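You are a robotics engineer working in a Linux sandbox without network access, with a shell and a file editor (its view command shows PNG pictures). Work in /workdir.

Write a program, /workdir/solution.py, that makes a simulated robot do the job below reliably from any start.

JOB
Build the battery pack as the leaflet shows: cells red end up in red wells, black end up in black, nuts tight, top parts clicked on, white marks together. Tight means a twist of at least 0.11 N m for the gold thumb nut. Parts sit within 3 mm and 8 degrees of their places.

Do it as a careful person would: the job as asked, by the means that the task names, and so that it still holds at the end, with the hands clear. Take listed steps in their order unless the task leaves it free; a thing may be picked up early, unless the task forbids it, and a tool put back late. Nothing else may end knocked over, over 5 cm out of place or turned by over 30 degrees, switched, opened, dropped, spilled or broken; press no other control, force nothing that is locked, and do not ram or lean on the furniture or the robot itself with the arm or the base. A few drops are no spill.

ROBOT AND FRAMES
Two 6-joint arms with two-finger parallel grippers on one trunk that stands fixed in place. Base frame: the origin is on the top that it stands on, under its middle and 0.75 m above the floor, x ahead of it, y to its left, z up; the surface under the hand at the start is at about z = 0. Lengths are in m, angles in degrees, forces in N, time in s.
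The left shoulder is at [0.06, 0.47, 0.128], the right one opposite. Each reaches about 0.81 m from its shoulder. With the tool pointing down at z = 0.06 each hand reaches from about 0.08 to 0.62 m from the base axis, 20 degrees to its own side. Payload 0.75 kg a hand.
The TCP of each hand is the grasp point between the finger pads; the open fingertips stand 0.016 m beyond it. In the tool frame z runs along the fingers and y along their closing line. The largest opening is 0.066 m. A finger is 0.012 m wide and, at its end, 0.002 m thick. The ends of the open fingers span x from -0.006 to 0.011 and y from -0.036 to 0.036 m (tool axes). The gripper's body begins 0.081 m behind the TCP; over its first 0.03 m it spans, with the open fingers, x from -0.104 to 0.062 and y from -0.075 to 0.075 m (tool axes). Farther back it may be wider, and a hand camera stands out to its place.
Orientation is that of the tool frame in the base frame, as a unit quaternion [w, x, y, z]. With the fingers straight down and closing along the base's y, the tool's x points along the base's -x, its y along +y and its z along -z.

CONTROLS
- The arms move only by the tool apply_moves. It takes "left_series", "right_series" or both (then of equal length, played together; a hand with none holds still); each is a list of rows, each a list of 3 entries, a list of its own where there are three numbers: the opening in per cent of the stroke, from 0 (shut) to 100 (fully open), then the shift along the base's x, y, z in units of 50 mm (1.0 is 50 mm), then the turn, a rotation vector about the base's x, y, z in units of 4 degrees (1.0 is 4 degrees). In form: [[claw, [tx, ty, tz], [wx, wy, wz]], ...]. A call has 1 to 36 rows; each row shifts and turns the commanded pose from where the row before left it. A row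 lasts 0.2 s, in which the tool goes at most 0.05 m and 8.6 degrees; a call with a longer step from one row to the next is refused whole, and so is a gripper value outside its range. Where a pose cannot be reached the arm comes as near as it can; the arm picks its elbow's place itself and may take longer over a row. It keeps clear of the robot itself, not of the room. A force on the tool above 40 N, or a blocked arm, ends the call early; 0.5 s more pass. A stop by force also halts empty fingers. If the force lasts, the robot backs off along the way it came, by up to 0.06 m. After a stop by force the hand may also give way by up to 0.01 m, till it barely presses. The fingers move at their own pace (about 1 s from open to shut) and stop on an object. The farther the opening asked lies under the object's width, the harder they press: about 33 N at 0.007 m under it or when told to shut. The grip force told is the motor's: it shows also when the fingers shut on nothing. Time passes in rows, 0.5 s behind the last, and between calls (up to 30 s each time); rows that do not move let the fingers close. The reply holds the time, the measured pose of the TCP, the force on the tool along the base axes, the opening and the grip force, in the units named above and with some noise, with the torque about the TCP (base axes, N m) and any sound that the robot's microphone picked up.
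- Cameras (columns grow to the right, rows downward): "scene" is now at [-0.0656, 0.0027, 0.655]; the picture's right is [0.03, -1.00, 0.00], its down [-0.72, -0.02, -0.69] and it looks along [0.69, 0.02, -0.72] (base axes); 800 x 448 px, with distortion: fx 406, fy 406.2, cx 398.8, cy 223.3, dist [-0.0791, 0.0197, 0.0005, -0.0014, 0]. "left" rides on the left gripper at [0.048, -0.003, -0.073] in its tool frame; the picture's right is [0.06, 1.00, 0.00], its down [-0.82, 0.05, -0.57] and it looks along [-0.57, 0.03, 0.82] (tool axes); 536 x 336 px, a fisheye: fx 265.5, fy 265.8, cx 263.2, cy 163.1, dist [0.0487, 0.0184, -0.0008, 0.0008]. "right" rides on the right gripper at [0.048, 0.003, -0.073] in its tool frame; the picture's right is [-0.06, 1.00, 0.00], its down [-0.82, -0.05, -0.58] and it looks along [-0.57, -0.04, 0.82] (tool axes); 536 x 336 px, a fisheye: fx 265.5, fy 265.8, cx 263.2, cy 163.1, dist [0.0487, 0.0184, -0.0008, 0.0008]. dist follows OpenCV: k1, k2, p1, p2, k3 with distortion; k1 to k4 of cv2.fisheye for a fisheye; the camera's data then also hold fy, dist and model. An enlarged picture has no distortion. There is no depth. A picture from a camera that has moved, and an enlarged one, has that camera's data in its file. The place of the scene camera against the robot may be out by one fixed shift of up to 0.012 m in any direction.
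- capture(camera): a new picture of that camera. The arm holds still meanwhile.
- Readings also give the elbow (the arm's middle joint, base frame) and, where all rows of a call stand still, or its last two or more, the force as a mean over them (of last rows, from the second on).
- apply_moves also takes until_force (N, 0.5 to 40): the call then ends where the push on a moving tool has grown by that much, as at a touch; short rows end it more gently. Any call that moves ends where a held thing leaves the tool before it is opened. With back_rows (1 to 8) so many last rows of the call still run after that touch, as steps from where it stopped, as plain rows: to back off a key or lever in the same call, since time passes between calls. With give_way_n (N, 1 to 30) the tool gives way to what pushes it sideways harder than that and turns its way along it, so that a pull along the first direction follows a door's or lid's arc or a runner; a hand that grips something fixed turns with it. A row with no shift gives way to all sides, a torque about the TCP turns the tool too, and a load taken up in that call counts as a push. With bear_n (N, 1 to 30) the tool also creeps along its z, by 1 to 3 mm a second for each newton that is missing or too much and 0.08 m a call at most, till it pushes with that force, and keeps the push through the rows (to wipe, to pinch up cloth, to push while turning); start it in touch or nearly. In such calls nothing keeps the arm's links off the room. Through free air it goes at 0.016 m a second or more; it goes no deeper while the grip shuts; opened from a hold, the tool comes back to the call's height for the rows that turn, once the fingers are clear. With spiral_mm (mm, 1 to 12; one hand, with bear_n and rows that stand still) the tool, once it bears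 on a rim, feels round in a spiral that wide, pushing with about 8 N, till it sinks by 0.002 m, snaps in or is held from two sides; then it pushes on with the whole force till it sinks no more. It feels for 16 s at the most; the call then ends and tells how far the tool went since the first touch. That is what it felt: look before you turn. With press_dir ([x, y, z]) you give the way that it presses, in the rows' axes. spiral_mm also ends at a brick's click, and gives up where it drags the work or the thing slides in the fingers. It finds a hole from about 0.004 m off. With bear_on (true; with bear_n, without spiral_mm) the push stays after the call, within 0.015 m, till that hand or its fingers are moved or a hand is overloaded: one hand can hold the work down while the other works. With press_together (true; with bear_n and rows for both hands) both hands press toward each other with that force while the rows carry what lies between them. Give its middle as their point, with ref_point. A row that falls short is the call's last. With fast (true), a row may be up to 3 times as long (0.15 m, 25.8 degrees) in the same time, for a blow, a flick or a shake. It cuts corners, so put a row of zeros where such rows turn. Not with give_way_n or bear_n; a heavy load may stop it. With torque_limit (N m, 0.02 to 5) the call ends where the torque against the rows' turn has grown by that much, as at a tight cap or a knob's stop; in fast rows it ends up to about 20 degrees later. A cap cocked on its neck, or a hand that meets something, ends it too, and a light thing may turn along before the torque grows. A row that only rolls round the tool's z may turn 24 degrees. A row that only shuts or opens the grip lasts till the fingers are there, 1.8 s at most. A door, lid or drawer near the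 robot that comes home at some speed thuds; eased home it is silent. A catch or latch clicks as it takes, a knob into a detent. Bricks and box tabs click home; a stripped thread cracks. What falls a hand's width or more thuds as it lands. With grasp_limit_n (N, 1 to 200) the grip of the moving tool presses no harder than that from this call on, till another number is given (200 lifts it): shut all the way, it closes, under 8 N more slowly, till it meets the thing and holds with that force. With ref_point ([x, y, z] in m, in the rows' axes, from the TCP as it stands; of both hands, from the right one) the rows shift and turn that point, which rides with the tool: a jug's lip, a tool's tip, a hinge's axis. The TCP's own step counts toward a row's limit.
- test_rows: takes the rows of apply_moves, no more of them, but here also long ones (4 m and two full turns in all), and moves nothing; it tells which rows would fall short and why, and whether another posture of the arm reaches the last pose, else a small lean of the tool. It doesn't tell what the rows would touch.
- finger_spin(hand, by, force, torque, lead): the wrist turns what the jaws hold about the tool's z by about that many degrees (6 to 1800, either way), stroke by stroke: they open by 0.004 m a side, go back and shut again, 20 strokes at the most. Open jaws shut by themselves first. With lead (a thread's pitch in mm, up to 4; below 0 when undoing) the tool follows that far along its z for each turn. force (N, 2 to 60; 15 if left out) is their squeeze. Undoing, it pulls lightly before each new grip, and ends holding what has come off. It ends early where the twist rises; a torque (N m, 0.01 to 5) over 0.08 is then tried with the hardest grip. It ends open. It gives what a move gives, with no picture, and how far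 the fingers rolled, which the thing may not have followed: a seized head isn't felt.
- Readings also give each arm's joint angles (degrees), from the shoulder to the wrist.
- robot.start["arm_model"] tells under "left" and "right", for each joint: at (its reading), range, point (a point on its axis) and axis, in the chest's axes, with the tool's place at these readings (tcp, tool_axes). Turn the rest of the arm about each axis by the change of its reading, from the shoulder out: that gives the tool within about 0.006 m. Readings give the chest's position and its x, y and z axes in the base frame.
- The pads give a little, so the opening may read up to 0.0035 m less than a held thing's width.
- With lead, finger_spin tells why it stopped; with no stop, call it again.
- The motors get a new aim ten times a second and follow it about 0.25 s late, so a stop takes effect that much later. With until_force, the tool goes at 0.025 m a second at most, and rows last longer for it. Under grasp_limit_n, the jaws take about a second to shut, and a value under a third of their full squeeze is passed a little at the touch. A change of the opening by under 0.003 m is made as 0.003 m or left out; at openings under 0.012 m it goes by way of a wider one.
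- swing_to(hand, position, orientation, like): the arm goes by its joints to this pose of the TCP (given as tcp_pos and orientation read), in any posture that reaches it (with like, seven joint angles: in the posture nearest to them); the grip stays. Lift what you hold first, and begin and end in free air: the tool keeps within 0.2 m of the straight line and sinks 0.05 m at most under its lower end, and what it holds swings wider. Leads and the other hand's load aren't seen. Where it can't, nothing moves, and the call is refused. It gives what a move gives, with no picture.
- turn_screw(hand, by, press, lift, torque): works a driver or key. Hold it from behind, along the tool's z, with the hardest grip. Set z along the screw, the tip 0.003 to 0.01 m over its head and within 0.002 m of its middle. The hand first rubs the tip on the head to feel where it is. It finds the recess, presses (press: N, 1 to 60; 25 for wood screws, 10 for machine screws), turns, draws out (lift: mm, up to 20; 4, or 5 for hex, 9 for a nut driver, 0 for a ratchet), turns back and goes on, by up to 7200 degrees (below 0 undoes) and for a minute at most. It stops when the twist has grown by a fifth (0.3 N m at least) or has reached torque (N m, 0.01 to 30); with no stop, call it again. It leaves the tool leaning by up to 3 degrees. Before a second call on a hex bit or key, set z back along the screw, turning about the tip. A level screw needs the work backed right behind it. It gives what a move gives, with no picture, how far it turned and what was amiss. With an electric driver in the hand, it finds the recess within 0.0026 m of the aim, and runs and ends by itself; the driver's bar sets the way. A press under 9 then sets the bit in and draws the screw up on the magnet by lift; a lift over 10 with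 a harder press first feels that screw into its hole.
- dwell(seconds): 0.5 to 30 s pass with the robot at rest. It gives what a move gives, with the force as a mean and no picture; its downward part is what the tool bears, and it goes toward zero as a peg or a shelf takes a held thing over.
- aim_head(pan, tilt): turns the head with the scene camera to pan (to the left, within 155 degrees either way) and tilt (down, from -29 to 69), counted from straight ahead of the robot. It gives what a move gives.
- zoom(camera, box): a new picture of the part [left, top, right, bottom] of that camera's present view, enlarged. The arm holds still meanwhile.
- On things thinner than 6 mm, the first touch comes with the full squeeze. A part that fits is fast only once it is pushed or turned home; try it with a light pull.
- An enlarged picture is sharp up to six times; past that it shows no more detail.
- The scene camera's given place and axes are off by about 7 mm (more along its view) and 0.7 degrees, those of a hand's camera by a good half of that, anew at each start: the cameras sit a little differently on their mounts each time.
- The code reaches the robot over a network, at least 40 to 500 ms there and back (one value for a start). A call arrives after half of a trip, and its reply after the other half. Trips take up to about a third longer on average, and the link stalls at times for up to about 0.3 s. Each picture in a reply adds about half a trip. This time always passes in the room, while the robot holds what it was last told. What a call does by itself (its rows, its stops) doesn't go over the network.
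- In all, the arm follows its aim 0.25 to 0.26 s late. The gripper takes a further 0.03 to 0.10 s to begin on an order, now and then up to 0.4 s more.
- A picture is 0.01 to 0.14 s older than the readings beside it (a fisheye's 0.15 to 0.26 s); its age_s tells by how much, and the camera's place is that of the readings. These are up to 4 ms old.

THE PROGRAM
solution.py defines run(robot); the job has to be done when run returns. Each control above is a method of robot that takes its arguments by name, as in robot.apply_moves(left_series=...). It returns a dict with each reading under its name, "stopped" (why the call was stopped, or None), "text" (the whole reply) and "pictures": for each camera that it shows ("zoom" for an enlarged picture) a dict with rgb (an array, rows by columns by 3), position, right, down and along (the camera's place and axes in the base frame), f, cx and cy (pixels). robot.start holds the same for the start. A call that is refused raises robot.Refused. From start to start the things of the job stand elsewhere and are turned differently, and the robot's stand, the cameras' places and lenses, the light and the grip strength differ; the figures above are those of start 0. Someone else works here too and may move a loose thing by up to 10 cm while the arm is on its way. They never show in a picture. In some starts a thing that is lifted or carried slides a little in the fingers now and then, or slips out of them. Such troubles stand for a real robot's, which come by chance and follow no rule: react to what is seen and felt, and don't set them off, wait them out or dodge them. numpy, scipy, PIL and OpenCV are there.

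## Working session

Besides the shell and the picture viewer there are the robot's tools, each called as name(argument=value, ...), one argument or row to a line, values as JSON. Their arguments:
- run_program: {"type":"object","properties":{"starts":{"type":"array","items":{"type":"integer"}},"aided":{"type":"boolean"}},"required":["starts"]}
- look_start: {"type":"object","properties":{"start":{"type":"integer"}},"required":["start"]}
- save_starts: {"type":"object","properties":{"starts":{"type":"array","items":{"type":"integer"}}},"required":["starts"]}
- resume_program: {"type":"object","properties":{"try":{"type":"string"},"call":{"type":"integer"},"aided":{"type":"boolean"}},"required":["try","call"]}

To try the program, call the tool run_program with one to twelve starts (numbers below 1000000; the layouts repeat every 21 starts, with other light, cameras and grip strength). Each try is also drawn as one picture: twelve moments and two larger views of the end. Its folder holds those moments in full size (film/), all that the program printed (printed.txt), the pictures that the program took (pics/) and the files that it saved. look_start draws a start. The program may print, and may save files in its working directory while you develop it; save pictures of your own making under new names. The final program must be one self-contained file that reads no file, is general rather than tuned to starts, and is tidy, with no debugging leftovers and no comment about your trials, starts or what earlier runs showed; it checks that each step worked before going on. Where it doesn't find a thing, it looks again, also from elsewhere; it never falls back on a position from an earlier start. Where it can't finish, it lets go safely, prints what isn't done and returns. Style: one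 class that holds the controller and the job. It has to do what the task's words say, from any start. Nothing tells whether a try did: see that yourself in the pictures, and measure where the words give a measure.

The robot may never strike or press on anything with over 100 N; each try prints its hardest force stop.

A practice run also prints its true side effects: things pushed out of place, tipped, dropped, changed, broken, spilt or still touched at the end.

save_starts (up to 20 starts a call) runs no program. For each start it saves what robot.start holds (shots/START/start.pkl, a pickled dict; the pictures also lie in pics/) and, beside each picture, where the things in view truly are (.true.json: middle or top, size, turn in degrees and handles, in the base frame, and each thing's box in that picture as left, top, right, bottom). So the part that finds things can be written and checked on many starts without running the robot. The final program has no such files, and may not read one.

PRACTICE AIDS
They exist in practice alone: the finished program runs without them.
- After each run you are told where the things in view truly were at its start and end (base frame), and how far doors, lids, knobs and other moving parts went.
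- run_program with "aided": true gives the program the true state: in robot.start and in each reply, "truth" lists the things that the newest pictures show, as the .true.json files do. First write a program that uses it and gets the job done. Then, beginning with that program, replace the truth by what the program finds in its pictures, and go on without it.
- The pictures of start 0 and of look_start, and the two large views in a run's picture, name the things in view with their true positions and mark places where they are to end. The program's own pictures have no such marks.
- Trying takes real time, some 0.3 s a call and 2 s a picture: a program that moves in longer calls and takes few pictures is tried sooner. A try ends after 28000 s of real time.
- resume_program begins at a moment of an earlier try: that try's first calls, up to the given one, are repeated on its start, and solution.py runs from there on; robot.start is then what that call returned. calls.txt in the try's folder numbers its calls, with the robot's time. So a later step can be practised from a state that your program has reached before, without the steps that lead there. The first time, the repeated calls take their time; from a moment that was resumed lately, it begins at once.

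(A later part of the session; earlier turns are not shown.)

run_program(
  starts=[23,24,25,26,27,28,29,31,32,33,34,35],
)

```text
start 23: the program ran to its end; ended at 1885 s after 1136 calls; force stops 1, the hardest at 41 N; side effects: none; picture: runs/025_start23/film.png
truly, at the start (base frame, m): pack cell middle [0.551, -0.056, 0.038], turned -21.0 degrees; pack cell middle [0.525, -0.195, 0.038], turned 90.0 degrees; pack cell middle [0.528, -0.286, 0.038], turned -76.0 degrees; pack cell middle [0.383, -0.088, 0.038], turned -92.0 degrees; pack cell middle [0.465, -0.195, 0.038], turned 90.0 degrees; pack cell middle [0.401, -0.335, 0.038], turned 137.0 degrees; cell spacer frame middle [0.365, -0.22, 0.022], turned 90.0 degrees; cell link middle [0.455, 0.23, 0.016], turned 82.0 degrees; cell link middle [0.351, 0.106, 0.016], turned 66.0 degrees; cell link middle [0.383, 0.416, 0.016], turned -32.0 degrees; pack cover middle [0.36, 0.28, 0.025], turned 90.0 degrees; gold thumb nut middle [0.566, -0.404, 0.007], turned 150.0 degrees; gold thumb nut middle [0.47, 0.421, 0.012], turned -8.0 degrees; balance module middle [0.52, 0.241, 0.011], turned 10.0 degrees; green plug-in fuse middle [0.47, 0.36, 0.01], turned -49.0 degrees; yellow dust cap middle [0.541, 0.306, 0.013], turned 123.0 degrees
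truly, at the end (base frame, m): pack cell middle [0.464, 0.024, 0.05], turned -57.0 degrees; pack cell middle [0.431, 0.028, 0.05], turned -170.0 degrees; pack cell middle [0.469, 0.062, 0.05], turned 1.0 degrees; pack cell middle [0.426, -0.009, 0.05], turned -69.0 degrees; pack cell middle [0.436, 0.066, 0.05], turned 98.0 degrees; cell spacer frame middle [0.447, 0.026, 0.066], turned 83.0 degrees; cell link middle [0.442, -0.011, 0.087], turned 82.0 degrees; cell link middle [0.452, 0.063, 0.087], turned -97.0 degrees; cell link middle [0.447, 0.026, 0.087], turned 83.0 degrees; pack cover middle [0.448, 0.025, 0.106], turned 83.0 degrees; gold thumb nut middle [0.438, -0.051, 0.111], turned 126.0 degrees; gold thumb nut middle [0.457, 0.104, 0.111], turned -77.0 degrees; balance module middle [0.445, -0.002, 0.11], turned 83.0 degrees; green plug-in fuse middle [0.437, 0.043, 0.119], turned 83.0 degrees; yellow dust cap middle [0.465, 0.063, 0.112], turned 36.0 degrees
Trouble: the cell has slipped.
The pack is built.

start 24: the program ran to its end; ended at 1818 s after 992 calls; force stops 0; side effects: none; picture: runs/025_start24/film.png
truly, at the start (base frame, m): pack cell middle [0.536, -0.081, 0.038], turned -66.0 degrees; pack cell middle [0.525, -0.195, 0.038], turned 90.0 degrees; pack cell middle [0.519, -0.289, 0.038], turned -52.0 degrees; pack cell middle [0.465, -0.14, 0.038], turned 90.0 degrees; pack cell middle [0.422, -0.224, 0.038], turned 84.0 degrees; pack cell middle [0.465, -0.25, 0.038], turned 90.0 degrees; cell spacer frame middle [0.365, -0.22, 0.022], turned 90.0 degrees; cell link middle [0.351, -0.035, 0.016], turned -1.0 degrees; cell link middle [0.451, 0.216, 0.016], turned 139.0 degrees; cell link middle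 [0.527, 0.469, 0.011], turned -109.0 degrees; pack cover middle [0.36, 0.28, 0.025], turned 90.0 degrees; gold thumb nut middle [0.535, -0.343, 0.012], turned -45.0 degrees; gold thumb nut middle [0.446, 0.371, 0.012], turned 86.0 degrees; balance module middle [0.347, 0.059, 0.011], turned -39.0 degrees; green plug-in fuse middle [0.467, 0.324, 0.01], turned -27.0 degrees; yellow dust cap middle [0.426, 0.412, 0.013], turned -81.0 degrees
truly, at the end (base frame, m): pack cell middle [0.475, 0.017, 0.05], turned -108.0 degrees; pack cell middle [0.451, 0.061, 0.05], turned 109.0 degrees; pack cell middle [0.466, -0.02, 0.05], turned 161.0 degrees; pack cell middle [0.434, -0.013, 0.05], turned 77.0 degrees; pack cell middle [0.484, 0.054, 0.05], turned 83.0 degrees; pack cell middle [0.443, 0.024, 0.05], turned -32.0 degrees; cell spacer frame middle [0.459, 0.021, 0.066], turned 77.0 degrees; cell link middle [0.449, -0.016, 0.087], turned -102.0 degrees; cell link middle [0.468, 0.057, 0.087], turned 76.0 degrees; cell link middle [0.458, 0.021, 0.087], turned -102.0 degrees; pack cover middle [0.459, 0.02, 0.106], turned 77.0 degrees; gold thumb nut middle [0.44, -0.055, 0.112], turned -65.0 degrees; gold thumb nut middle [0.477, 0.097, 0.111], turned 32.0 degrees; balance module middle [0.347, 0.059, 0.011], turned -39.0 degrees; green plug-in fuse middle [0.468, 0.324, 0.01], turned -27.0 degrees; yellow dust cap middle [0.426, 0.412, 0.013], turned -81.0 degrees
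Trouble: the cell has slipped.
Trouble: the nut is no longer where it was.
Trouble: the holder has moved.
Trouble: the holder has moved.
Trouble: the holder has moved.
Trouble: the holder has moved.
Trouble: the holder has moved.
Trouble: the holder has moved.
Trouble: the holder has moved.
Trouble: the holder has moved.
Trouble: the holder has moved.
Trouble: the holder has moved.
Not done: a thumb nut, the balance module, the fuse, the dust cap.

start 25: the program ran to its end; ended at 1871 s after 1265 calls; force stops 0; side effects: none; picture: runs/025_start25/film.png
truly, at the start (base frame, m): pack cell middle [0.525, -0.14, 0.038], turned 90.0 degrees; pack cell middle [0.525, -0.195, 0.038], turned 90.0 degrees; pack cell middle [0.484, -0.331, 0.038], turned 127.0 degrees; pack cell middle [0.369, -0.072, 0.038], turned 124.0 degrees; pack cell middle [0.465, -0.195, 0.038], turned 90.0 degrees; pack cell middle [0.441, -0.341, 0.038], turned 132.0 degrees; cell spacer frame middle [0.365, -0.22, 0.022], turned 90.0 degrees; cell link middle [0.547, -0.022, 0.016], turned 92.0 degrees; cell link middle [0.459, 0.222, 0.016], turned 4.0 degrees; cell link middle [0.515, 0.416, 0.016], turned 157.0 degrees; pack cover middle [0.301, 0.305, 0.02], turned -178.0 degrees; gold thumb nut middle [0.567, -0.353, 0.012], turned 159.0 degrees; gold thumb nut middle [0.414, 0.408, 0.012], turned 5.0 degrees; balance module middle [0.489, 0.168, 0.011], turned 125.0 degrees; green plug-in fuse middle [0.358, 0.416, 0.01], turned -49.0 degrees; yellow dust cap middle [0.495, 0.355, 0.013], turned -31.0 degrees
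truly, at the end (base frame, m): pack cell middle [0.473, 0.019, 0.05], turned 53.0 degrees; pack cell middle [0.441, 0.024, 0.05], turned -68.0 degrees; pack cell middle [0.48, 0.056, 0.05], turned 165.0 degrees; pack cell middle [0.435, -0.013, 0.05], turned 129.0 degrees; pack cell middle [0.447, 0.062, 0.05], turned 95.0 degrees; pack cell middle [0.467, -0.018, 0.05], turned -96.0 degrees; cell spacer frame middle [0.457, 0.022, 0.066], turned 80.0 degrees; cell link middle [0.464, 0.06, 0.087], turned 80.0 degrees; cell link middle [0.451, -0.015, 0.087], turned 81.0 degrees; cell link middle [0.457, 0.022, 0.087], turned -100.0 degrees; pack cover middle [0.457, 0.022, 0.106], turned 81.0 degrees; gold thumb nut middle [0.444, -0.055, 0.111], turned 143.0 degrees; gold thumb nut middle [0.47, 0.099, 0.111], turned -51.0 degrees; balance module middle [0.452, -0.005, 0.11], turned 81.0 degrees; green plug-in fuse middle [0.449, 0.04, 0.119], turned 81.0 degrees; yellow dust cap middle [0.475, 0.059, 0.112], turned -74.0 degrees
Trouble: the fuse does not go into its place.
Trouble: the cap is no longer where it was.
The pack is built.

start 26: the program ran to its end; ended at 1597 s after 929 calls; force stops 0; side effects: none; picture: runs/025_start26/film.png
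truly, at the start (base frame, m): pack cell middle [0.525, -0.14, 0.038], turned 90.0 degrees; pack cell middle [0.525, -0.195, 0.038], turned 90.0 degrees; pack cell middle [0.491, -0.36, 0.038], turned -116.0 degrees; pack cell middle [0.341, -0.013, 0.038], turned 16.0 degrees; pack cell middle [0.465, -0.195, 0.038], turned 90.0 degrees; pack cell middle [0.429, -0.313, 0.038], turned -148.0 degrees; cell spacer frame middle [0.365, -0.22, 0.022], turned 90.0 degrees; cell link middle [0.598, 0.35, 0.011], turned -178.0 degrees; cell link middle [0.431, 0.214, 0.016], turned 133.0 degrees; cell link middle [0.412, 0.422, 0.016], turned -54.0 degrees; pack cover middle [0.36, 0.28, 0.025], turned 90.0 degrees; gold thumb nut middle [0.559, -0.342, 0.012], turned 16.0 degrees; gold thumb nut middle [0.53, 0.357, 0.012], turned 169.0 degrees; balance module middle [0.555, 0.103, 0.011], turned 159.0 degrees; green plug-in fuse middle [0.423, 0.341, 0.01], turned 15.0 degrees; yellow dust cap middle [0.494, 0.29, 0.013], turned 167.0 degrees
truly, at the end (base frame, m): pack cell middle [0.454, 0.062, 0.05], turned 90.0 degrees; pack cell middle [0.437, -0.012, 0.05], turned 78.0 degrees; pack cell middle [0.47, -0.019, 0.05], turned 148.0 degrees; pack cell middle [0.478, 0.017, 0.05], turned 48.0 degrees; pack cell middle [0.446, 0.025, 0.05], turned -29.0 degrees; pack cell middle [0.486, 0.055, 0.05], turned -44.0 degrees; cell spacer frame middle [0.462, 0.021, 0.066], turned 77.0 degrees; cell link middle [0.454, -0.016, 0.087], turned 78.0 degrees; cell link middle [0.462, 0.021, 0.087], turned -102.0 degrees; cell link middle [0.47, 0.058, 0.087], turned 78.0 degrees; pack cover middle [0.462, 0.021, 0.106], turned 77.0 degrees; gold thumb nut middle [0.444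, -0.055, 0.114], turned -161.0 degrees; gold thumb nut middle [0.479, 0.097, 0.111], turned 6.0 degrees; green plug-in fuse middle [0.423, 0.342, 0.01], turned 15.0 degrees; yellow dust cap middle [0.494, 0.29, 0.013], turned 167.0 degrees
Trouble: the holder has moved.
Trouble: the holder has moved.
Trouble: the holder has moved.
Trouble: the holder has moved.
Trouble: the holder has moved.
Trouble: the holder has moved.
Trouble: the holder has moved.
Trouble: the holder has moved.
Trouble: the holder has moved.
Trouble: the holder has moved.
Trouble: the holder has moved.
Not done: a thumb nut, the balance module, the fuse, the dust cap.

start 27: the program ran to its end; ended at 1985 s after 1227 calls; force stops 1, the hardest at 47 N; side effects: none; picture: runs/025_start27/film.png
truly, at the start (base frame, m): pack cell middle [0.554, -0.104, 0.038], turned -170.0 degrees; pack cell middle [0.575, -0.195, 0.038], turned 90.0 degrees; pack cell middle [0.571, -0.339, 0.038], turned -14.0 degrees; pack cell middle [0.412, -0.089, 0.038], turned 40.0 degrees; pack cell middle [0.515, -0.195, 0.038], turned 90.0 degrees; pack cell middle [0.53, -0.333, 0.038], turned -174.0 degrees; cell spacer frame middle [0.415, -0.22, 0.022], turned 90.0 degrees; cell link middle [0.385, 0.018, 0.016], turned 66.0 degrees; cell link middle [0.489, 0.235, 0.016], turned 121.0 degrees; cell link middle [0.451, 0.405, 0.016], turned -75.0 degrees; pack cover middle [0.41, 0.28, 0.025], turned 90.0 degrees; gold thumb nut middle [0.585, -0.379, 0.012], turned -71.0 degrees; gold thumb nut middle [0.511, 0.408, 0.012], turned -63.0 degrees; balance module middle [0.58, 0.144, 0.011], turned 21.0 degrees; green plug-in fuse middle [0.606, 0.384, 0.01], turned -46.0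 degrees; yellow dust cap middle [0.53, 0.306, 0.013], turned 74.0 degrees
truly, at the end (base frame, m): pack cell middle [0.52, 0.03, 0.05], turned -179.0 degrees; pack cell middle [0.484, -0.004, 0.05], turned 86.0 degrees; pack cell middle [0.491, 0.071, 0.05], turned 32.0 degrees; pack cell middle [0.487, 0.034, 0.05], turned -32.0 degrees; pack cell middle [0.525, 0.068, 0.05], turned -83.0 degrees; cell spacer frame middle [0.504, 0.032, 0.066], turned -96.0 degrees; cell link middle [0.508, 0.07, 0.087], turned 86.0 degrees; cell link middle [0.5, -0.005, 0.087], turned 84.0 degrees; cell link middle [0.504, 0.032, 0.087], turned 85.0 degrees; pack cover middle [0.504, 0.032, 0.106], turned 85.0 degrees; gold thumb nut middle [0.496, -0.045, 0.111], turned -82.0 degrees; gold thumb nut middle [0.512, 0.11, 0.111], turned -102.0 degrees; balance module middle [0.502, 0.005, 0.11], turned 85.0 degrees; green plug-in fuse middle [0.492, 0.049, 0.12], turned 85.0 degrees; yellow dust cap middle [0.53, 0.306, 0.013], turned 74.0 degrees
Trouble: the nut is no longer where it was.
Trouble: no hand can get there.
Trouble: no hand can get there.
Trouble: no hand can get there.
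Trouble: no hand can get there.
Trouble: no hand can get there.
Trouble: no hand can get there.
Trouble: no hand can get there.
Trouble: no hand can get there.
Trouble: no hand can get there.
Trouble: no hand can get there.
Not done: the fuse, the dust cap.

start 28: the program ran to its end; ended at 1560 s after 621 calls; force stops 1, the hardest at 40 N; side effects: none; picture: runs/025_start28/film.png
truly, at the start (base frame, m): pack cell middle [0.625, -0.14, 0.038], turned 90.0 degrees; pack cell middle [0.625, -0.195, 0.038], turned 90.0 degrees; pack cell middle [0.451, 0.029, 0.038], turned -19.0 degrees; pack cell middle [0.565, -0.195, 0.038], turned 90.0 degrees; pack cell middle [0.53, -0.327, 0.038], turned 51.0 degrees; cell spacer frame middle [0.465, -0.22, 0.022], turned 90.0 degrees; cell link middle [0.435, 0.137, 0.016], turned -55.0 degrees; cell link middle [0.564, 0.24, 0.016], turned -102.0 degrees; cell link middle [0.592, 0.325, 0.016], turned 22.0 degrees; pack cover middle [0.417, 0.318, 0.022], turned -80.0 degrees; gold thumb nut middle [0.575, 0.459, 0.009], turned 125.0 degrees; balance module middle [0.656, 0.129, 0.011], turned -95.0 degrees; green plug-in fuse middle [0.663, 0.36, 0.011], turned -68.0 degrees; yellow dust cap middle [0.508, 0.416, 0.013], turned 147.0 degrees; battery pack leaflet middle [0.279, -0.033, 0.133], turned 91.0 degrees; cell holder middle [0.54, 0.03, 0.058], turned 90.0 degrees
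truly, at the end (base frame, m): pack cell middle [0.433, -0.508, 0.033], turned -78.0 degrees; pack cell middle [0.544, -0.028, 0.036], turned 45.0 degrees; pack cell middle [0.635, -0.3, 0.038], turned 167.0 degrees; pack cell middle [0.556, 0.029, 0.05], turned 27.0 degrees; pack cell middle [0.518, -0.51, 0.033], turned -63.0 degrees; pack cell middle [0.436, -0.308, 0.038], turned 78.0 degrees; cell spacer frame middle [0.465, -0.22, 0.022], turned 90.0 degrees; cell link middle [0.435, 0.137, 0.016], turned -55.0 degrees; cell link middle [0.564, 0.24, 0.016], turned -102.0 degrees; cell link middle [0.592, 0.325, 0.016], turned 22.0 degrees; pack cover middle [0.417, 0.318, 0.022], turned -80.0 degrees; gold thumb nut middle [0.633, -0.366, 0.012], turned 167.0 degrees; gold thumb nut middle [0.575, 0.459, 0.009], turned 125.0 degrees; balance module middle [0.656, 0.129, 0.011], turned -95.0 degrees; green plug-in fuse middle [0.662, 0.36, 0.011], turned -68.0 degrees; yellow dust cap middle [0.508, 0.416, 0.013], turned 147.0 degrees
Trouble: the cell is no longer where it was.
Trouble: the cell is no longer where it was.
Trouble: the right arm was stopped (stopped in row 4 (right hand): the force on the tool passed its limit at 4
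Trouble: the second hand missed the cell.
Trouble: the second hand missed the cell.
Trouble: the left arm was stopped (a pose was out of reach).
Trouble: the left arm was stopped (a pose was out of reach).
Trouble: the left arm was stopped (a pose was out of reach).
Trouble: the left arm was stopped (a pose was out of reach).
Trouble: the left arm was stopped (a pose was out of reach).
Trouble: the left arm was stopped (a pose was out of reach).
Trouble: the left arm was stopped (a pose was out of reach).
Not done: a cell in a red well, a cell in a red well, a cell in a black well, a cell in a black well, a cell i

start 29: the program ran to its end; ended at 1506 s after 919 calls; force stops 0; side effects: none; picture: runs/025_start29/film.png
truly, at the start (base frame, m): pack cell middle [0.603, -0.065, 0.038], turned 145.0 degrees; pack cell middle [0.575, -0.195, 0.038], turned 90.0 degrees; pack cell middle [0.575, -0.25, 0.038], turned 90.0 degrees; pack cell middle [0.45, -0.091, 0.038], turned -49.0 degrees; pack cell middle [0.515, -0.195, 0.038], turned 90.0 degrees; pack cell middle [0.462, -0.331, 0.038], turned 1.0 degrees; cell spacer frame middle [0.415, -0.22, 0.022], turned 90.0 degrees; cell link middle [0.445, 0.181, 0.016], turned 16.0 degrees; cell link middle [0.376, 0.187, 0.016], turned -13.0 degrees; cell link middle [0.552, 0.293, 0.016], turned 0.0 degrees; pack cover middle [0.371, 0.363, 0.021], turned 173.0 degrees; gold thumb nut middle [0.565, -0.32, 0.012], turned 90.0 degrees; gold thumb nut middle [0.528, 0.43, 0.012], turned 39.0 degrees; balance module middle [0.398, 0.024, 0.011], turned 145.0 degrees; green plug-in fuse middle [0.506, 0.314, 0.01], turned 161.0 degrees; yellow dust cap middle [0.516, 0.379, 0.013],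 turned 147.0 degrees
truly, at the end (base frame, m): pack cell middle [0.477, -0.014, 0.05], turned 91.0 degrees; pack cell middle [0.483, 0.023, 0.05], turned -81.0 degrees; pack cell middle [0.522, 0.055, 0.05], turned -6.0 degrees; pack cell middle [0.515, 0.018, 0.05], turned -102.0 degrees; pack cell middle [0.489, 0.061, 0.05], turned 52.0 degrees; pack cell middle [0.509, -0.019, 0.05], turned 41.0 degrees; cell spacer frame middle [0.499, 0.021, 0.066], turned -99.0 degrees; cell link middle [0.499, 0.02, 0.087], turned -99.0 degrees; cell link middle [0.493, -0.017, 0.087], turned 82.0 degrees; cell link middle [0.506, 0.058, 0.087], turned 81.0 degrees; pack cover middle [0.499, 0.021, 0.106], turned 81.0 degrees; gold thumb nut middle [0.486, -0.056, 0.114], turned -29.0 degrees; gold thumb nut middle [0.512, 0.097, 0.111], turned -21.0 degrees; balance module middle [0.398, 0.024, 0.011], turned 145.0 degrees; green plug-in fuse middle [0.506, 0.313, 0.01], turned 161.0 degrees; yellow dust cap middle [0.516, 0.379, 0.013], turned 147.0 degrees
Trouble: the holder has moved.
Trouble: the holder has moved.
Trouble: the holder has moved.
Trouble: the holder has moved.
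Trouble: the holder has moved.
Trouble: the holder has moved.
Trouble: the holder has moved.
Trouble: the holder has moved.
Trouble: the holder has moved.
Trouble: the holder has moved.
Trouble: the holder has moved.
Not done: a thumb nut, the balance module, the fuse, the dust cap.

start 31: the program ran to its end; ended at 1685 s after 1119 calls; force stops 1, the hardest at 40 N; side effects: none; picture: runs/025_start31/film.png
truly, at the start (base frame, m): pack cell middle [0.525, -0.14, 0.038], turned 90.0 degrees; pack cell middle [0.525, -0.195, 0.038], turned 90.0 degrees; pack cell middle [0.525, -0.286, 0.038], turned -44.0 degrees; pack cell middle [0.332, -0.018, 0.038], turned -26.0 degrees; pack cell middle [0.465, -0.195, 0.038], turned 90.0 degrees; pack cell middle [0.465, -0.25, 0.038], turned 90.0 degrees; cell spacer frame middle [0.365, -0.22, 0.022], turned 90.0 degrees; cell link middle [0.284, 0.292, 0.011], turned -172.0 degrees; cell link middle [0.515, 0.25, 0.016], turned 90.0 degrees; cell link middle [0.487, 0.466, 0.011], turned -87.0 degrees; pack cover middle [0.574, 0.389, 0.018], turned -78.0 degrees; gold thumb nut middle [0.535, -0.419, 0.007], turned -34.0 degrees; gold thumb nut middle [0.467, 0.321, 0.012], turned -104.0 degrees; balance module middle [0.349, 0.138, 0.011], turned 92.0 degrees; green plug-in fuse middle [0.402, 0.294, 0.01], turned 41.0 degrees; yellow dust cap middle [0.409, 0.419, 0.013], turned -110.0 degrees
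truly, at the end (base frame, m): pack cell middle [0.434, 0.063, 0.05], turned 97.0 degrees; pack cell middle [0.429, 0.025, 0.05], turned -67.0 degrees; pack cell middle [0.456, -0.017, 0.05], turned 63.0 degrees; pack cell middle [0.461, 0.02, 0.05], turned 40.0 degrees; pack cell middle [0.424, -0.013, 0.05], turned 82.0 degrees; pack cell middle [0.467, 0.058, 0.05], turned 67.0 degrees; cell spacer frame middle [0.445, 0.022, 0.066], turned 82.0 degrees; cell link middle [0.44, -0.015, 0.087], turned -100.0 degrees; cell link middle [0.445, 0.023, 0.087], turned 81.0 degrees; cell link middle [0.45, 0.06, 0.087], turned -98.0 degrees; pack cover middle [0.445, 0.022, 0.106], turned 82.0 degrees; gold thumb nut middle [0.434, -0.055, 0.111], turned -3.0 degrees; gold thumb nut middle [0.456, 0.1, 0.111], turned -154.0 degrees; balance module middle [0.441, -0.005, 0.11], turned 82.0 degrees; green plug-in fuse middle [0.436, 0.039, 0.119], turned 81.0 degrees; yellow dust cap middle [0.463, 0.059, 0.112], turned 127.0 degrees
The pack is built.

start 32: the program ran to its end; ended at 2696 s after 1423 calls; force stops 0; side effects: none; picture: runs/025_start32/film.png
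truly, at the start (base frame, m): pack cell middle [0.652, -0.087, 0.038], turned -45.0 degrees; pack cell middle [0.625, -0.195, 0.038], turned 90.0 degrees; pack cell middle [0.625, -0.25, 0.038], turned 90.0 degrees; pack cell middle [0.451, 0.112, 0.038], turned 171.0 degrees; pack cell middle [0.565, -0.195, 0.038], turned 90.0 degrees; pack cell middle [0.565, -0.25, 0.038], turned 90.0 degrees; cell spacer frame middle [0.465, -0.22, 0.022], turned 90.0 degrees; cell link middle [0.438, 0.05, 0.016], turned 2.0 degrees; cell link middle [0.68, 0.143, 0.015], turned -106.0 degrees; cell link middle [0.612, 0.333, 0.016], turned 117.0 degrees; pack cover middle [0.46, 0.28, 0.025], turned 90.0 degrees; gold thumb nut middle [0.624, -0.329, 0.012], turned 18.0 degrees; gold thumb nut middle [0.547, 0.425, 0.012], turned -85.0 degrees; balance module middle [0.699, 0.408, 0.006], turned -87.0 degrees; green plug-in fuse middle [0.503, 0.395, 0.01], turned 14.0 degrees; yellow dust cap middle [0.547, 0.389, 0.013], turned 73.0 degrees
truly, at the end (base frame, m): pack cell middle [0.585, 0.041, 0.05], turned -30.0 degrees; pack cell middle [0.529, -0.02, 0.05], turned 57.0 degrees; pack cell middle [0.56, -0.031, 0.05], turned -144.0 degrees; pack cell middle [0.573, 0.005, 0.05], turned -162.0 degrees; pack cell middle [0.554, 0.051, 0.05], turned 54.0 degrees; pack cell middle [0.541, 0.016, 0.05], turned -109.0 degrees; cell spacer frame middle [0.557, 0.01, 0.066], turned 71.0 degrees; cell link middle [0.557, 0.01, 0.087], turned 70.0 degrees; cell link middle [0.569, 0.046, 0.087], turned -109.0 degrees; cell link middle [0.545, -0.025, 0.087], turned 71.0 degrees; pack cover middle [0.557, 0.011, 0.106], turned 71.0 degrees; gold thumb nut middle [0.531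, -0.063, 0.111], turned -26.0 degrees; gold thumb nut middle [0.582, 0.084, 0.111], turned -119.0 degrees; balance module middle [0.699, 0.408, 0.006], turned -87.0 degrees; green plug-in fuse middle [0.502, 0.397, 0.01], turned 14.0 degrees; yellow dust cap middle [0.547, 0.389, 0.013], turned 73.0 degrees
Trouble: the left hand cannot set the link down as it holds it.
Trouble: the left hand cannot set the link down as it holds it.
Trouble: the left hand cannot set the link down as it holds it.
Trouble: the holder has moved.
Trouble: the holder has moved.
Trouble: the holder has moved.
Trouble: the holder has moved.
Trouble: the holder has moved.
Trouble: the holder has moved.
Trouble: the holder has moved.
Trouble: the holder has moved.
Trouble: the holder has moved.
Trouble: the holder has moved.
Trouble: the holder has moved.
Not done: a thumb nut, the balance module, the fuse, the dust cap.

start 33: the program ran to its end; ended at 2019 s after 1026 calls; force stops 0; side effects: none; picture: runs/025_start33/film.png
truly, at the start (base frame, m): pack cell middle [0.575, -0.102, 0.038], turned 179.0 degrees; pack cell middle [0.575, -0.195, 0.038], turned 90.0 degrees; pack cell middle [0.554, -0.292, 0.038], turned -170.0 degrees; pack cell middle [0.397, 0.048, 0.038], turned -123.0 degrees; pack cell middle [0.515, -0.195, 0.038], turned 90.0 degrees; pack cell middle [0.513, -0.339, 0.038], turned 76.0 degrees; cell spacer frame middle [0.415, -0.22, 0.022], turned 90.0 degrees; cell link middle [0.383, 0.096, 0.016], turned -101.0 degrees; cell link middle [0.61, 0.16, 0.016], turned -1.0 degrees; cell link middle [0.565, 0.31, 0.016], turned 90.0 degrees; pack cover middle [0.421, 0.406, 0.02], turned 86.0 degrees; gold thumb nut middle [0.622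, 0.462, 0.007], turned 74.0 degrees; balance module middle [0.383, -0.026, 0.011], turned 79.0 degrees; green plug-in fuse middle [0.519, 0.391, 0.01], turned -37.0 degrees; yellow dust cap middle [0.507, 0.336, 0.013], turned -2.0 degrees; battery pack leaflet middle [0.213, 0.095, 0.133], turned 85.0 degrees
truly, at the end (base frame, m): pack cell middle [0.523, -0.034, 0.05], turned 115.0 degrees; pack cell middle [0.492, -0.022, 0.05], turned 72.0 degrees; pack cell middle [0.551, 0.036, 0.05], turned 166.0 degrees; pack cell middle [0.537, 0.001, 0.05], turned -99.0 degrees; pack cell middle [0.52, 0.048, 0.05], turned 77.0 degrees; pack cell middle [0.506, 0.013, 0.05], turned -36.0 degrees; cell spacer frame middle [0.522, 0.007, 0.066], turned -111.0 degrees; cell link middle [0.508, -0.028, 0.087], turned -110.0 degrees; cell link middle [0.535, 0.042, 0.087], turned -111.0 degrees; cell link middle [0.522, 0.007, 0.087], turned 69.0 degrees; pack cover middle [0.522, 0.006, 0.106], turned 69.0 degrees; gold thumb nut middle [0.493, -0.065, 0.112], turned -108.0 degrees; gold thumb nut middle [0.55, 0.08, 0.111], turned -55.0 degrees; balance module middle [0.382, -0.026, 0.011], turned 79.0 degrees; green plug-in fuse middle [0.518, 0.392, 0.01], turned -37.0 degrees; yellow dust cap middle [0.506, 0.336, 0.013], turned -1.0 degrees
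Trouble: the cell has slipped.
Trouble: the nut has slipped.
Trouble: the holder has moved.
Trouble: the holder has moved.
Trouble: the holder has moved.
Trouble: the holder has moved.
Trouble: the holder has moved.
Trouble: the holder has moved.
Trouble: the holder has moved.
Trouble: the holder has moved.
Trouble: the holder has moved.
Trouble: the holder has moved.
Not done: a thumb nut, the balance module, the fuse, the dust cap.

start 34: the program ran to its end; ended at 2356 s after 1355 calls; force stops 0; side effects: none; picture: runs/025_start34/film.png
truly, at the start (base frame, m): pack cell middle [0.556, -0.092, 0.038], turned -23.0 degrees; pack cell middle [0.575, -0.195, 0.038], turned 90.0 degrees; pack cell middle [0.55, -0.323, 0.038], turned 43.0 degrees; pack cell middle [0.515, -0.14, 0.038], turned 90.0 degrees; pack cell middle [0.515, -0.195, 0.038], turned 90.0 degrees; pack cell middle [0.505, -0.307, 0.038], turned -147.0 degrees; cell spacer frame middle [0.415, -0.22, 0.022], turned 90.0 degrees; cell link middle [0.4, 0.077, 0.016], turned 155.0 degrees; cell link middle [0.596, 0.211, 0.016], turned -63.0 degrees; cell link middle [0.61, 0.333, 0.016], turned 178.0 degrees; pack cover middle [0.41, 0.28, 0.025], turned 90.0 degrees; gold thumb nut middle [0.609, -0.333, 0.012], turned 121.0 degrees; gold thumb nut middle [0.492, 0.396, 0.012], turned 120.0 degrees; balance module middle [0.498, 0.219, 0.011], turned -24.0 degrees; green plug-in fuse middle [0.588, 0.412, 0.01], turned -30.0 degrees; yellow dust cap middle [0.501, 0.337, 0.013], turned -116.0 degrees
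truly, at the end (base frame, m): pack cell middle [0.514, 0.01, 0.05], turned 28.0 degrees; pack cell middle [0.5, -0.025, 0.05], turned 67.0 degrees; pack cell middle [0.53, -0.038, 0.05], turned -48.0 degrees; pack cell middle [0.53, 0.045, 0.05], turned 82.0 degrees; cell spacer frame middle [0.53, 0.004, 0.066], turned -114.0 degrees; cell link middle [0.545, 0.038, 0.087], turned 67.0 degrees; cell link middle [0.515, -0.031, 0.087], turned -113.0 degrees; cell link middle [0.53, 0.004, 0.087], turned 67.0 degrees; pack cover middle [0.53, 0.004, 0.106], turned 67.0 degrees; gold thumb nut middle [0.498, -0.068, 0.111], turned 138.0 degrees; balance module middle [0.519, -0.021, 0.11], turned 67.0 degrees; yellow dust cap middle [0.501, 0.337, 0.013], turned -116.0 degrees; cell holder middle [0.53, 0.004, 0.058], turned 66.0 degrees; battery kit tray middle [0.49, 0.03, 0.01], turned 90.0 degrees; battery pack leaflet middle [0.206, 0.04, 0.133], turned 87.0 degrees
Trouble: the link is no longer where it was.
Trouble: the module does not go into its place.
Trouble: the fuse has slipped.
Trouble: the left hand cannot set the fuse down as it holds it.
Trouble: the left hand cannot set the fuse down as it holds it.
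Trouble: the left hand cannot set the fuse down as it holds it.
Trouble: the left hand cannot set the fuse down as it holds it.
Trouble: the left hand cannot set the fuse down as it holds it.
Trouble: the left hand cannot set the fuse down as it holds it.
Not done: the fuse, the dust cap.

start 35: the program ran to its end; ended at 678 s after 504 calls; force stops 6, the hardest at 40 N; side effects: none; picture: runs/025_start35/film.png
truly, at the start (base frame, m): pack cell middle [0.484, -0.091, 0.038], turned -162.0 degrees; pack cell middle [0.525, -0.195, 0.038], turned 90.0 degrees; pack cell middle [0.525, -0.25, 0.038], turned 90.0 degrees; pack cell middle [0.346, 0.07, 0.038], turned -160.0 degrees; pack cell middle [0.428, -0.219, 0.038], turned -62.0 degrees; pack cell middle [0.465, -0.25, 0.038], turned 90.0 degrees; cell spacer frame middle [0.365, -0.22, 0.022], turned 90.0 degrees; cell link middle [0.439, 0.178, 0.016], turned 24.0 degrees; cell link middle [0.541, 0.219, 0.016], turned 123.0 degrees; cell link middle [0.453, 0.412, 0.016], turned 26.0 degrees; pack cover middle [0.344, 0.289, 0.025], turned 110.0 degrees; gold thumb nut middle [0.569, -0.357, 0.012], turned 57.0 degrees; gold thumb nut middle [0.542, 0.433, 0.012], turned 7.0 degrees; balance module middle [0.549, -0.029, 0.011], turned -178.0 degrees; green plug-in fuse middle [0.538, 0.296, 0.01], turned -47.0 degrees; yellow dust cap middle [0.538, 0.36, 0.013], turned 68.0 degrees
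truly, at the end (base frame, m): pack cell middle [0.444, 0.007, 0.05], turned -130.0 degrees; pack cell middle [0.439, 0.044, 0.05], turned 113.0 degrees; pack cell middle [0.482, -0.027, 0.05], turned -53.0 degrees; pack cell middle [0.477, 0.011, 0.05], turned -119.0 degrees; pack cell middle [0.45, -0.032, 0.05], turned -97.0 degrees; pack cell middle [0.472, 0.049, 0.05], turned 53.0 degrees; cell spacer frame middle [0.461, 0.008, 0.066], turned 98.0 degrees; cell link middle [0.439, 0.178, 0.016], turned 24.0 degrees; cell link middle [0.541, 0.219, 0.016], turned 123.0 degrees; cell link middle [0.453, 0.412, 0.016], turned 26.0 degrees; pack cover middle [0.344, 0.289, 0.025], turned 110.0 degrees; gold thumb nut middle [0.569, -0.357, 0.012], turned 57.0 degrees; gold thumb nut middle [0.542, 0.433, 0.012], turned 7.0 degrees; balance module middle [0.549, -0.029, 0.011], turned -178.0 degrees; green plug-in fuse middle [0.538, 0.296, 0.01], turned -47.0 degrees; yellow dust cap middle [0.538, 0.36, 0.013], turned 68.0 degrees
Trouble: the holder has moved.
Trouble: the right arm was stopped (stopped in row 4 (right hand): the force on the tool passed its limit at 4
Trouble: the right arm was stopped (stopped in row 4 (right hand): the force on the tool passed its limit at 4
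Trouble: the right arm was stopped (stopped in row 4 (right hand): the force on the tool passed its limit at 4
Trouble: the right arm was stopped (stopped in row 4 (right hand): the force on the tool passed its limit at 4
Trouble: the right arm was stopped (stopped in row 4 (right hand): the force on the tool passed its limit at 4
Trouble: the right arm was stopped (stopped in row 4 (right hand): the force on the tool passed its limit at 4
Not done: the spacer frame, a link, a link, a link, the cover, a thumb nut, a thumb nut, the balance module, t
```

```bash
cd /workdir; cat > dev/v.sh <<'P'
#!/bin/bash
# v.sh run_start from_place [to_place] [full]
f=/workdir/runs/$1/dev.txt
awk -v a="===== $2 " -v b="===== $((${3:-$2}+1)) " 'index($0,a){p=1} index($0,b){p=0} p' $f | cut -c1-${W:-170}
P
chmod +x dev/v.sh; dev/v.sh 025_start26 12 | head -70
```

```text
760 ===== 12 a thumb nut cpu 150
763  tiles H [  0.74 208.  ] cov*:0.84/269 cel*:0.69/11 cel*:0.67/10 cel*:0.50/8 cel*:0.00/0 spa*:0.28/183 lin*:0.35/29 lin*:0.00/29 mod:0.66/27 cap:0.97/58 cel*:0.00/0 c
763 plan 6.2 [('right', 20, 22, [14, 26, 94, 0, 39, 0]), ('right', 20, 22, [50, 33, 63, -8, 66, 25])]
767   look r [-1.3   0.11 -0.67  0.1  -0.12  0.07] ('nut', (0.91), [-0.38, 0.35, 0.44, 0.96, 0.06, -0.0]) H [0. 0.]
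770   look r [-0.2   0.01 -0.07 -0.04 -0.01  0.01] ('nut', (0.9), [0.01, -0.05, -0.05, 0.21, -0.48, -0.0]) H [0. 0.]
776   look r [-0.42  0.1   0.94 -0.15 -0.03 -0.03] ('nut', (0.64), [0.64, -0.05, 0.01, 0.15, -0.24, -0.09]) H [  0.63 284.  ]
776     looked [ 0.02  0.1  42.27] [ 0.14 -0.48 -0.66] F [-12.5, -15.3, -4.9] open 20.7
782   look r [-0.09 -0.03  0.06  0.   -0.03  0.04] ('nut', (0.9), [0.03, 0.08, -0.09, -0.47, -0.02, 0.17]) H [  0.66 328.  ]
782     looked [ 2.22  1.17 17.45] [0.81 0.12 1.25] F [-9.9, -11.8, -4.2] open 20.7
786     feel [ 0.09 -0.22  6.86] [-0.67  1.23  2.1 ] F [-10.7, -14.0, -2.2] open 20.7
787     feel [ 0.02 -0.14  6.86] [-0.46  1.44  1.31] F [-9.3, -9.7, 1.3] open 20.7
788     feel [-0.08  0.06  6.76] [-0.46  1.45  1.31] F [-7.0, -9.6, 1.1] open 20.7
789     feel [-0.1   0.29  6.76] [-0.68  1.49  1.88] F [-11.3, -15.0, -0.6] open 20.7
790     feel [-0.08  0.04  4.86] [-0.82  1.69  1.76] F [-5.0, -6.6, 2.1] open 20.7
792   look r [ 0.03  0.22 -0.16  0.04  0.02 -0.01] ('nut', (0.79), [0.77, 0.01, -0.27, 0.1, -1.78, -0.03]) H [  0.67 288.  ]
792     looked [-0.41 -0.03  5.12] [ 0.12 -0.08  2.03] F [-5.0, -6.6, 2.1] open 20.7
798   look r [0.07 0.08 0.25 0.11 0.09 0.05] ('nut', (0.71), [0.64, 0.02, 0.26, -0.82, -0.11, 0.03]) H [  0.69 250.  ]
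798   miss [0.47 5.04 0.41] holder [ 5.05  5.28 -1.83]
798 stroke right 35 142.5 [ 36.  43.  50.  35.  83. -85.]
801   look r [ 0.42 -0.04 -0.2   0.14 -0.1  -0.03] ('nut', (0.77), [-0.14, 0.07, -0.43, 0.0, 0.0, 0.01]) ('cover', (0.71), [-0.27, -0.06, -0.06, 0.01, 0.15, -0.14]) H [  
801     nut [0.02 4.62 0.  ] holder [ 4.88  5.35 -1.82]
805   look r [-0.06 -0.12 -0.46 -0.   -0.    0.  ] ('nut', (0.73), [0.04, 0.01, -0.02, 0.0, 0.0, 0.02]) ('cover', (0.7), [0.01, -0.0, -0.02, -0.01, 0.06, -0.0]) H [  0.72
805     nut [0.01 4.59 0.  ] holder [ 4.89  5.35 -1.8 ]
816   look r [ 0.01  0.01 -0.27  0.13 -0.03  0.  ] ('nut', (0.76), [1.15, -1.02, -0.35, 0.0, 0.0, 0.18]) ('cover', (0.68), [0.93, -1.01, -0.04, -0.01, -0.01, 0.17]) H [  
816     nut [0.02 4.24 0.  ] holder [ 5.78  4.33 -1.63]
826   look r [ 0.01 -0.31 -0.36  0.09 -0.03  0.  ] ('nut', (0.71), [1.29, -0.66, -0.35, 0.0, -0.0, -0.05]) ('cover', (0.66), [1.36, -0.66, 0.0, 0.02, -0.0, -0.04]) H [  0
826     nut [0.01 3.89 0.  ] holder [ 7.14  3.66 -1.68]
837   look r [ 0.05 -0.01 -0.48  0.1  -0.04 -0.01] ('nut', (0.85), [0.16, -2.24, -0.33, 0.0, 0.0, -1.72]) ('cover', (0.67), [2.57, -2.39, -0.03, -0.02, -0.01, -1.8]) H [ 
837     nut [0.01 3.55 0.  ] holder [ 9.64  1.28 -3.4 ]
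848   look r [-0.06 -0.18 -0.53  0.08 -0.03 -0.  ] ('nut', (0.77), [0.94, -1.7, -0.35, 0.0, 0.0, -1.41]) ('cover', (0.65), [2.87, -1.91, -0.05, -0.01, 0.01, -1.41]) H [  
848     nut [0.01 3.21 0.  ] holder [12.49 -0.6  -4.81]
Trouble: the holder has moved.
860 stroke right 40 150.0 [ 33.  45.  49.  40.  86. -91.]
864   look r [ 0.18 -0.34 -0.58  0.11  0.02 -0.13] ('nut', (0.74), [-0.09, -0.02, -0.19, -0.0, -0.0, -0.21]) ('cover', (0.71), [-0.01, 0.03, -0.24, -0.01, 0.02, -0.13]) H
864     nut [0.  2.8 0. ] holder [14.46 -3.42 -5.83]
867   look r [ 0.11  0.19 -0.12  0.02 -0.   -0.03] ('nut', (0.77), [0.07, -0.02, -0.07, -0.0, -0.0, -0.09]) ('cover', (0.67), [0.07, 0.03, -0.09, -0.02, 0.04, 0.01]) H [ 
867     nut [0.01 2.73 0.  ] holder [14.64 -3.46 -5.92]
Trouble: the holder has moved.
881 stroke right 40 150.0 [ 33.  43.  51.  40.  85. -90.]
Trouble: the holder has moved.
887 stroke right 40 150.0 [ 33.  43.  51.  40.  85. -91.]
Trouble: the holder has moved.
893 stroke right 40 150.0 [ 33.  42.  53.  40.  84. -91.]
Trouble: the holder has moved.
899 stroke right 40 150.0 [ 33.  42.  53.  40.  84. -91.]
Trouble: the holder has moved.
904 stroke right 40 150.0 [ 33.  42.  53.  40.  84. -91.]
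Trouble: the holder has moved.
909 stroke right 40 150.0 [ 33.  42.  53.  40.  84. -91.]
Trouble: the holder has moved.
914 stroke right 40 150.0 [ 33.  42.  53.  40.  84. -91.]
Trouble: the holder has moved.
919 stroke right 40 150.0 [ 33.  42.  53.  40.  84. -91.]
Trouble: the holder has moved.
924 stroke right 40 150.0 [ 33.  42.  53.  40.  84. -91.]
Trouble: the holder has moved.
Not done: a thumb nut, the balance module, the fuse, the dust cap.
calls 929 cpu 232
```

```bash
cd /workdir && for s in 23 24 25 27 31 32 33 34; do echo "== $s"; W=200 dev/v.sh 025_start$s 11 12 | grep "   nut \|stroke\|=====" | awk '{ if ($2=="nut") {gsub(/[][]/," "); printf "%.1f(%.0f,%.0f,%.0f) ", $4,$7,$8,$9} else print "\n" $0 }' | grep -v '^$' | uniq | head -12; done
```

```text
== 23
570 ===== 11 a thumb nut cpu 152
603 stroke left 0 165.0 [-44.  36.  55.  -0.  89. -44.]
4.4(-1,-0,-1) 4.5(-1,-0,-1) 4.1(-0,0,-1) 3.7(-0,1,-1) 3.4(-0,1,-1) 3.0(-1,2,-0) 2.7(-0,2,-0) 2.3(0,2,-1) 1.9(1,2,-0) 1.6(2,2,-1) 1.2(2,2,-1) 0.8(2,3,-1) 0.4(3,3,-1) 0.1(4,3,-2) -0.1(4,3,-1) 
755 ===== 12 a thumb nut cpu 175
798 stroke right 30 142.5 [ 38.  43.  48.  30.  85. -82.]
4.3(4,4,-2) 4.3(4,4,-2) 4.0(4,3,-2) 3.7(4,3,-2) 3.4(4,3,-2) 3.1(3,2,-3) 2.8(3,1,-4) 2.4(4,-0,-5) 2.1(4,-0,-5) 1.8(4,-1,-6) 1.5(4,-1,-6) 1.2(4,-2,-6) 0.9(4,-2,-6) 0.6(6,-2,-5) 0.2(6,-2,-5) -0.1(6,-2,-5) -0.2(6,-2,-5) 
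== 24
590 ===== 11 a thumb nut cpu 129
629 stroke left 0 165.0 [-44.  35.  57.  -0.  88. -44.]
4.2(-3,0,-0) 4.3(-3,0,-0) 4.0(-3,1,0) 3.7(-1,1,-0) 3.4(-1,2,-1) 3.0(-0,2,-0) 2.6(-0,2,-0) 2.3(-0,2,-0) 1.8(1,3,-0) 1.5(1,3,0) 1.1(0,5,1) 0.7(-0,6,1) 0.3(0,6,1) -0.1(0,7,1) -0.0(0,7,1) 
779 ===== 12 a thumb nut cpu 152
822 stroke right 35 142.5 [ 36.  44.  47.  35.  86. -86.]
4.4(1,6,1) 4.4(1,6,1) 4.1(1,4,-1) 3.8(3,3,-2) 3.5(4,2,-3) 3.1(7,-0,-5) 2.8(10,-3,-7) 2.4(11,-4,-8) 2.1(12,-4,-9) 1.8(13,-4,-9) 1.5(14,-5,-10) 
929 stroke right 40 157.5 [ 33.  44.  50.  40.  88. -94.]
936 stroke right 40 157.5 [ 33.  44.  50.  40.  88. -94.]
943 stroke right 40 157.5 [ 33.  44.  50.  40.  88. -94.]
950 stroke right 40 157.5 [ 33.  44.  50.  40.  88. -94.]
957 stroke right 40 157.5 [ 33.  44.  50.  40.  88. -94.]
964 stroke right 40 157.5 [ 33.  44.  50.  40.  88. -94.]
== 25
598 ===== 11 a thumb nut cpu 136
637 stroke left 0 165.0 [-44.  36.  55.  -0.  89. -43.]
4.3(0,1,-0) 4.3(0,1,-0) 4.1(1,1,-1) 3.8(1,1,-1) 3.4(1,2,-1) 3.0(1,2,-1) 2.5(2,3,-1) 2.1(2,3,-1) 1.9(2,4,-1) 1.5(3,4,-2) 1.0(3,4,-2) 0.7(2,4,-1) 0.3(2,5,-1) -0.1(2,5,-1) -0.1(2,5,-1) 
782 ===== 12 a thumb nut cpu 159
824 stroke right 35 142.5 [ 36.  43.  49.  35.  85. -85.]
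4.5(2,5,-1) 4.6(2,5,-1) 4.2(4,4,-2) 3.9(5,3,-2) 3.6(5,3,-3) 3.2(6,3,-3) 2.9(8,1,-4) 2.6(9,-0,-5) 2.3(11,-1,-6) 1.9(12,-2,-7) 1.6(13,-3,-7) 1.2(13,-4,-8) 0.9(14,-4,-8) 0.6(14,-5,-9) 0.3(15,-5,-9) -0.0(15,-6,-10) -0.3(16,-6,-10) -0.3(15,-8,-9) 
== 27
569 ===== 11 a thumb nut cpu 136
604 stroke left 30 150.0 [-51.  44.  46.  30.  88. -87.]
4.6(1,1,-1) 4.6(1,1,-1) 4.3(2,1,-1) 3.9(2,2,-1) 3.6(3,2,-1) 3.2(3,2,-1) 2.9(4,3,-1) 2.6(5,3,-2) 2.2(4,3,-2) 1.9(4,3,-1) 1.6(5,3,-2) 1.4(6,4,-2) 1.0(6,4,-1) 0.6(6,5,-1) 0.3(7,6,-1) -0.1(7,6,-2) -0.1(8,7,-2) 
775 ===== 12 a thumb nut cpu 157
816 stroke right 40 112.5 [ 32.  46.  46.  39.  77. -77.]
4.6(6,8,-1) 4.5(6,8,-1) 4.2(7,8,-1) 4.0(7,7,-1) 3.7(7,7,-1) 3.5(7,7,-1) 3.2(7,7,-1) 2.9(9,6,-2) 2.6(10,5,-3) 2.4(10,5,-3) 2.1(11,4,-3) 1.9(13,4,-5) 1.6(13,3,-5) 1.4(14,3,-5) 1.1(14,3,-5) 0.9(14,3,-5) 0.6(14,2,-6) 0.3(14,2,-6) 0.1(13,2,-6) -0.1(14,2,-6) -0.2(14,2,-6) 
== 31
582 ===== 11 a thumb nut cpu 126
615 stroke left 0 165.0 [-44.  37.  54.  -0.  90. -43.]
4.1(-2,-1,-0) 4.2(-2,-1,-0) 4.0(-0,0,-1) 3.7(-0,1,-0) 3.2(-1,1,0) 2.9(-2,2,1) 2.5(-2,2,1) 2.2(-2,2,1) 1.8(-3,3,1) 1.5(-2,4,2) 1.1(-2,4,2) 0.8(-2,4,2) 0.4(-2,5,2) 0.0(-3,6,3) -0.1(-2,7,3) 
763 ===== 12 a thumb nut cpu 149
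797 stroke right 40 142.5 [ 35.  45.  47.  40.  87. -90.]
4.4(-2,7,3) 4.3(-2,7,3) 3.9(-1,6,2) 3.6(-2,5,1) 3.3(-2,4,1) 3.0(-1,4,0) 2.7(-2,4,-0) 2.5(-1,3,0) 2.1(-0,2,-1) 1.7(-0,1,-1) 1.3(1,-0,-3) 1.1(1,-1,-3) 0.8(2,-2,-4) 0.5(4,-4,-6) 0.2(4,-5,-6) -0.2(3,-5,-7) -0.3(5,-6,-7) 
== 32
700 ===== 11 a thumb nut cpu 176
739 stroke left 35 120.0 [-47.  42.  50.  34.  77. -75.]
4.7(-1,1,-0) 4.6(-1,1,-0) 4.2(-1,2,0) 4.1(-1,2,0) 4.0(-1,2,0) 3.7(-1,2,0) 3.4(-1,2,0) 3.2(-1,2,0) 2.8(-1,2,0) 2.6(-1,2,0) 2.4(-1,2,0) 2.0(-0,3,0) 1.9(-1,3,1) 1.6(-1,3,1) 1.3(-1,3,1) 1.0(-0,3,1) 0.6(-0,3,1) 0.2(-0,3,1) 0.1(-0,4,1) -0.0(-0,4,1) -0.1(-0,4,1) 0.0(0,4,1) 0.0(0,5,1) 
979 ===== 12 a thumb nut cpu 200
1021 stroke right 45 97.5 [ 31.  45.  50.  42.  65. -70.]
4.5(1,4,-1) 4.7(1,4,-1) 4.3(1,3,-1) 4.0(3,2,-3) 3.8(3,2,-3) 3.6(3,2,-3) 3.3(7,-1,-6) 3.2(7,-1,-6) 3.0(7,-1,-6) 2.8(7,-1,-6) 2.5(7,-1,-6) 2.3(8,-2,-8) 2.1(9,-3,-7) 1.9(9,-3,-7) 1.6(10,-3,-7) 1.4(10,-3,-7) 1.2(11,-4,-8) 1.0(12,-5,-9) 0.7(12,-5,-9) 0.6(12,-5,-9) 0.3(12,-5,-9) 0.1(14,-6,-10) -0.1(14,-6,-10) -0.2(14,-9,-11) -0.4(16,-10,-13) -0.4(15,-11,-13) -0.5(16,-11,-13) -0.5(14,-12,-13) -0.4(15,-13,-15) -0.3(14,-14,-15) -0.3(14,-14,-15) -0.4(13,-16,-16) 
1373 stroke right 35 97.5 [ 32.  44.  48.  31.  70. -63.]
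1378 stroke right 35 97.5 [ 32.  44.  48.  31.  70. -64.]
1383 stroke right 35 97.5 [ 32.  44.  48.  31.  70. -64.]
1388 stroke right 35 97.5 [ 32.  44.  48.  31.  70. -64.]
1393 stroke right 35 97.5 [ 32.  44.  48.  31.  70. -64.]
1398 stroke right 35 97.5 [ 32.  44.  48.  31.  70. -64.]
== 33
575 ===== 11 a thumb nut cpu 138
608 stroke left 30 157.5 [-51.  43.  47.  30.  89. -89.]
4.7(-1,1,1) 4.7(-1,1,1) 4.4(-1,1,1) 4.0(-1,1,1) 3.6(-1,1,1) 3.4(-1,1,1) 2.9(-1,1,1) 2.6(-1,1,1) 2.2(-1,1,1) 1.9(-1,1,1) 1.6(-0,1,1) 1.2(-0,1,1) 0.8(0,1,1) 0.5(1,1,0) 0.1(1,0,0) 0.1(1,2,1) 
767 ===== 12 a thumb nut cpu 172
843 stroke right 40 112.5 [ 33.  41.  55.  38.  70. -74.]
4.7(1,3,1) 4.5(1,3,1) 4.2(3,1,-1) 3.9(6,-1,-3) 3.6(9,-3,-5) 3.4(11,-5,-7) 3.1(13,-6,-9) 2.8(15,-9,-11) 2.7(17,-10,-12) 2.5(18,-11,-13) 2.2(21,-15,-15) 1.9(24,-17,-17) 1.8(25,-17,-17) 1.4(26,-18,-17) 1.1(26,-19,-18) 
981 stroke right 40 127.5 [ 30.  46.  46.  40.  82. -84.]
986 stroke right 40 127.5 [ 30.  46.  46.  40.  82. -84.]
991 stroke right 40 127.5 [ 30.  46.  46.  40.  82. -84.]
996 stroke right 40 127.5 [ 30.  46.  46.  40.  82. -84.]
1001 stroke right 40 127.5 [ 30.  46.  47.  40.  81. -84.]
1006 stroke right 40 127.5 [ 30.  46.  47.  40.  81. -84.]
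== 34
594 ===== 11 a thumb nut cpu 134
631 stroke left 35 142.5 [-52.  41.  53.  35.  81. -84.]
4.6(3,1,-1) 4.6(3,1,-1) 4.4(4,1,-1) 4.1(4,1,-1) 3.7(4,1,-1) 3.3(4,1,-1) 3.0(5,1,-2) 2.6(5,1,-1) 2.3(5,1,-1) 1.9(6,1,-1) 1.7(6,1,-1) 1.2(6,1,-2) 0.9(6,1,-2) 0.6(7,1,-2) 0.3(7,1,-2) 0.0(7,1,-2) -0.0(7,1,-2) 
791 ===== 12 a thumb nut cpu 166
834 stroke right 40 120.0 [ 32.  41.  54.  39.  73. -77.]
4.4(9,1,-3) 4.5(9,1,-3) 4.2(11,-1,-3) 3.9(12,-2,-5) 3.6(14,-4,-6) 3.3(15,-4,-7) 3.1(16,-5,-8) 2.8(17,-5,-7) 2.6(20,-8,-9) 2.3(22,-10,-11) 2.0(22,-10,-11) 1.8(25,-13,-13) 1.5(28,-15,-15) 1.2(29,-16,-15) 1.0(30,-17,-16) 0.7(32,-19,-18) 0.4(32,-20,-18) 0.1(33,-21,-19) -0.1(36,-25,-21) -0.3(39,-28,-24) 
```

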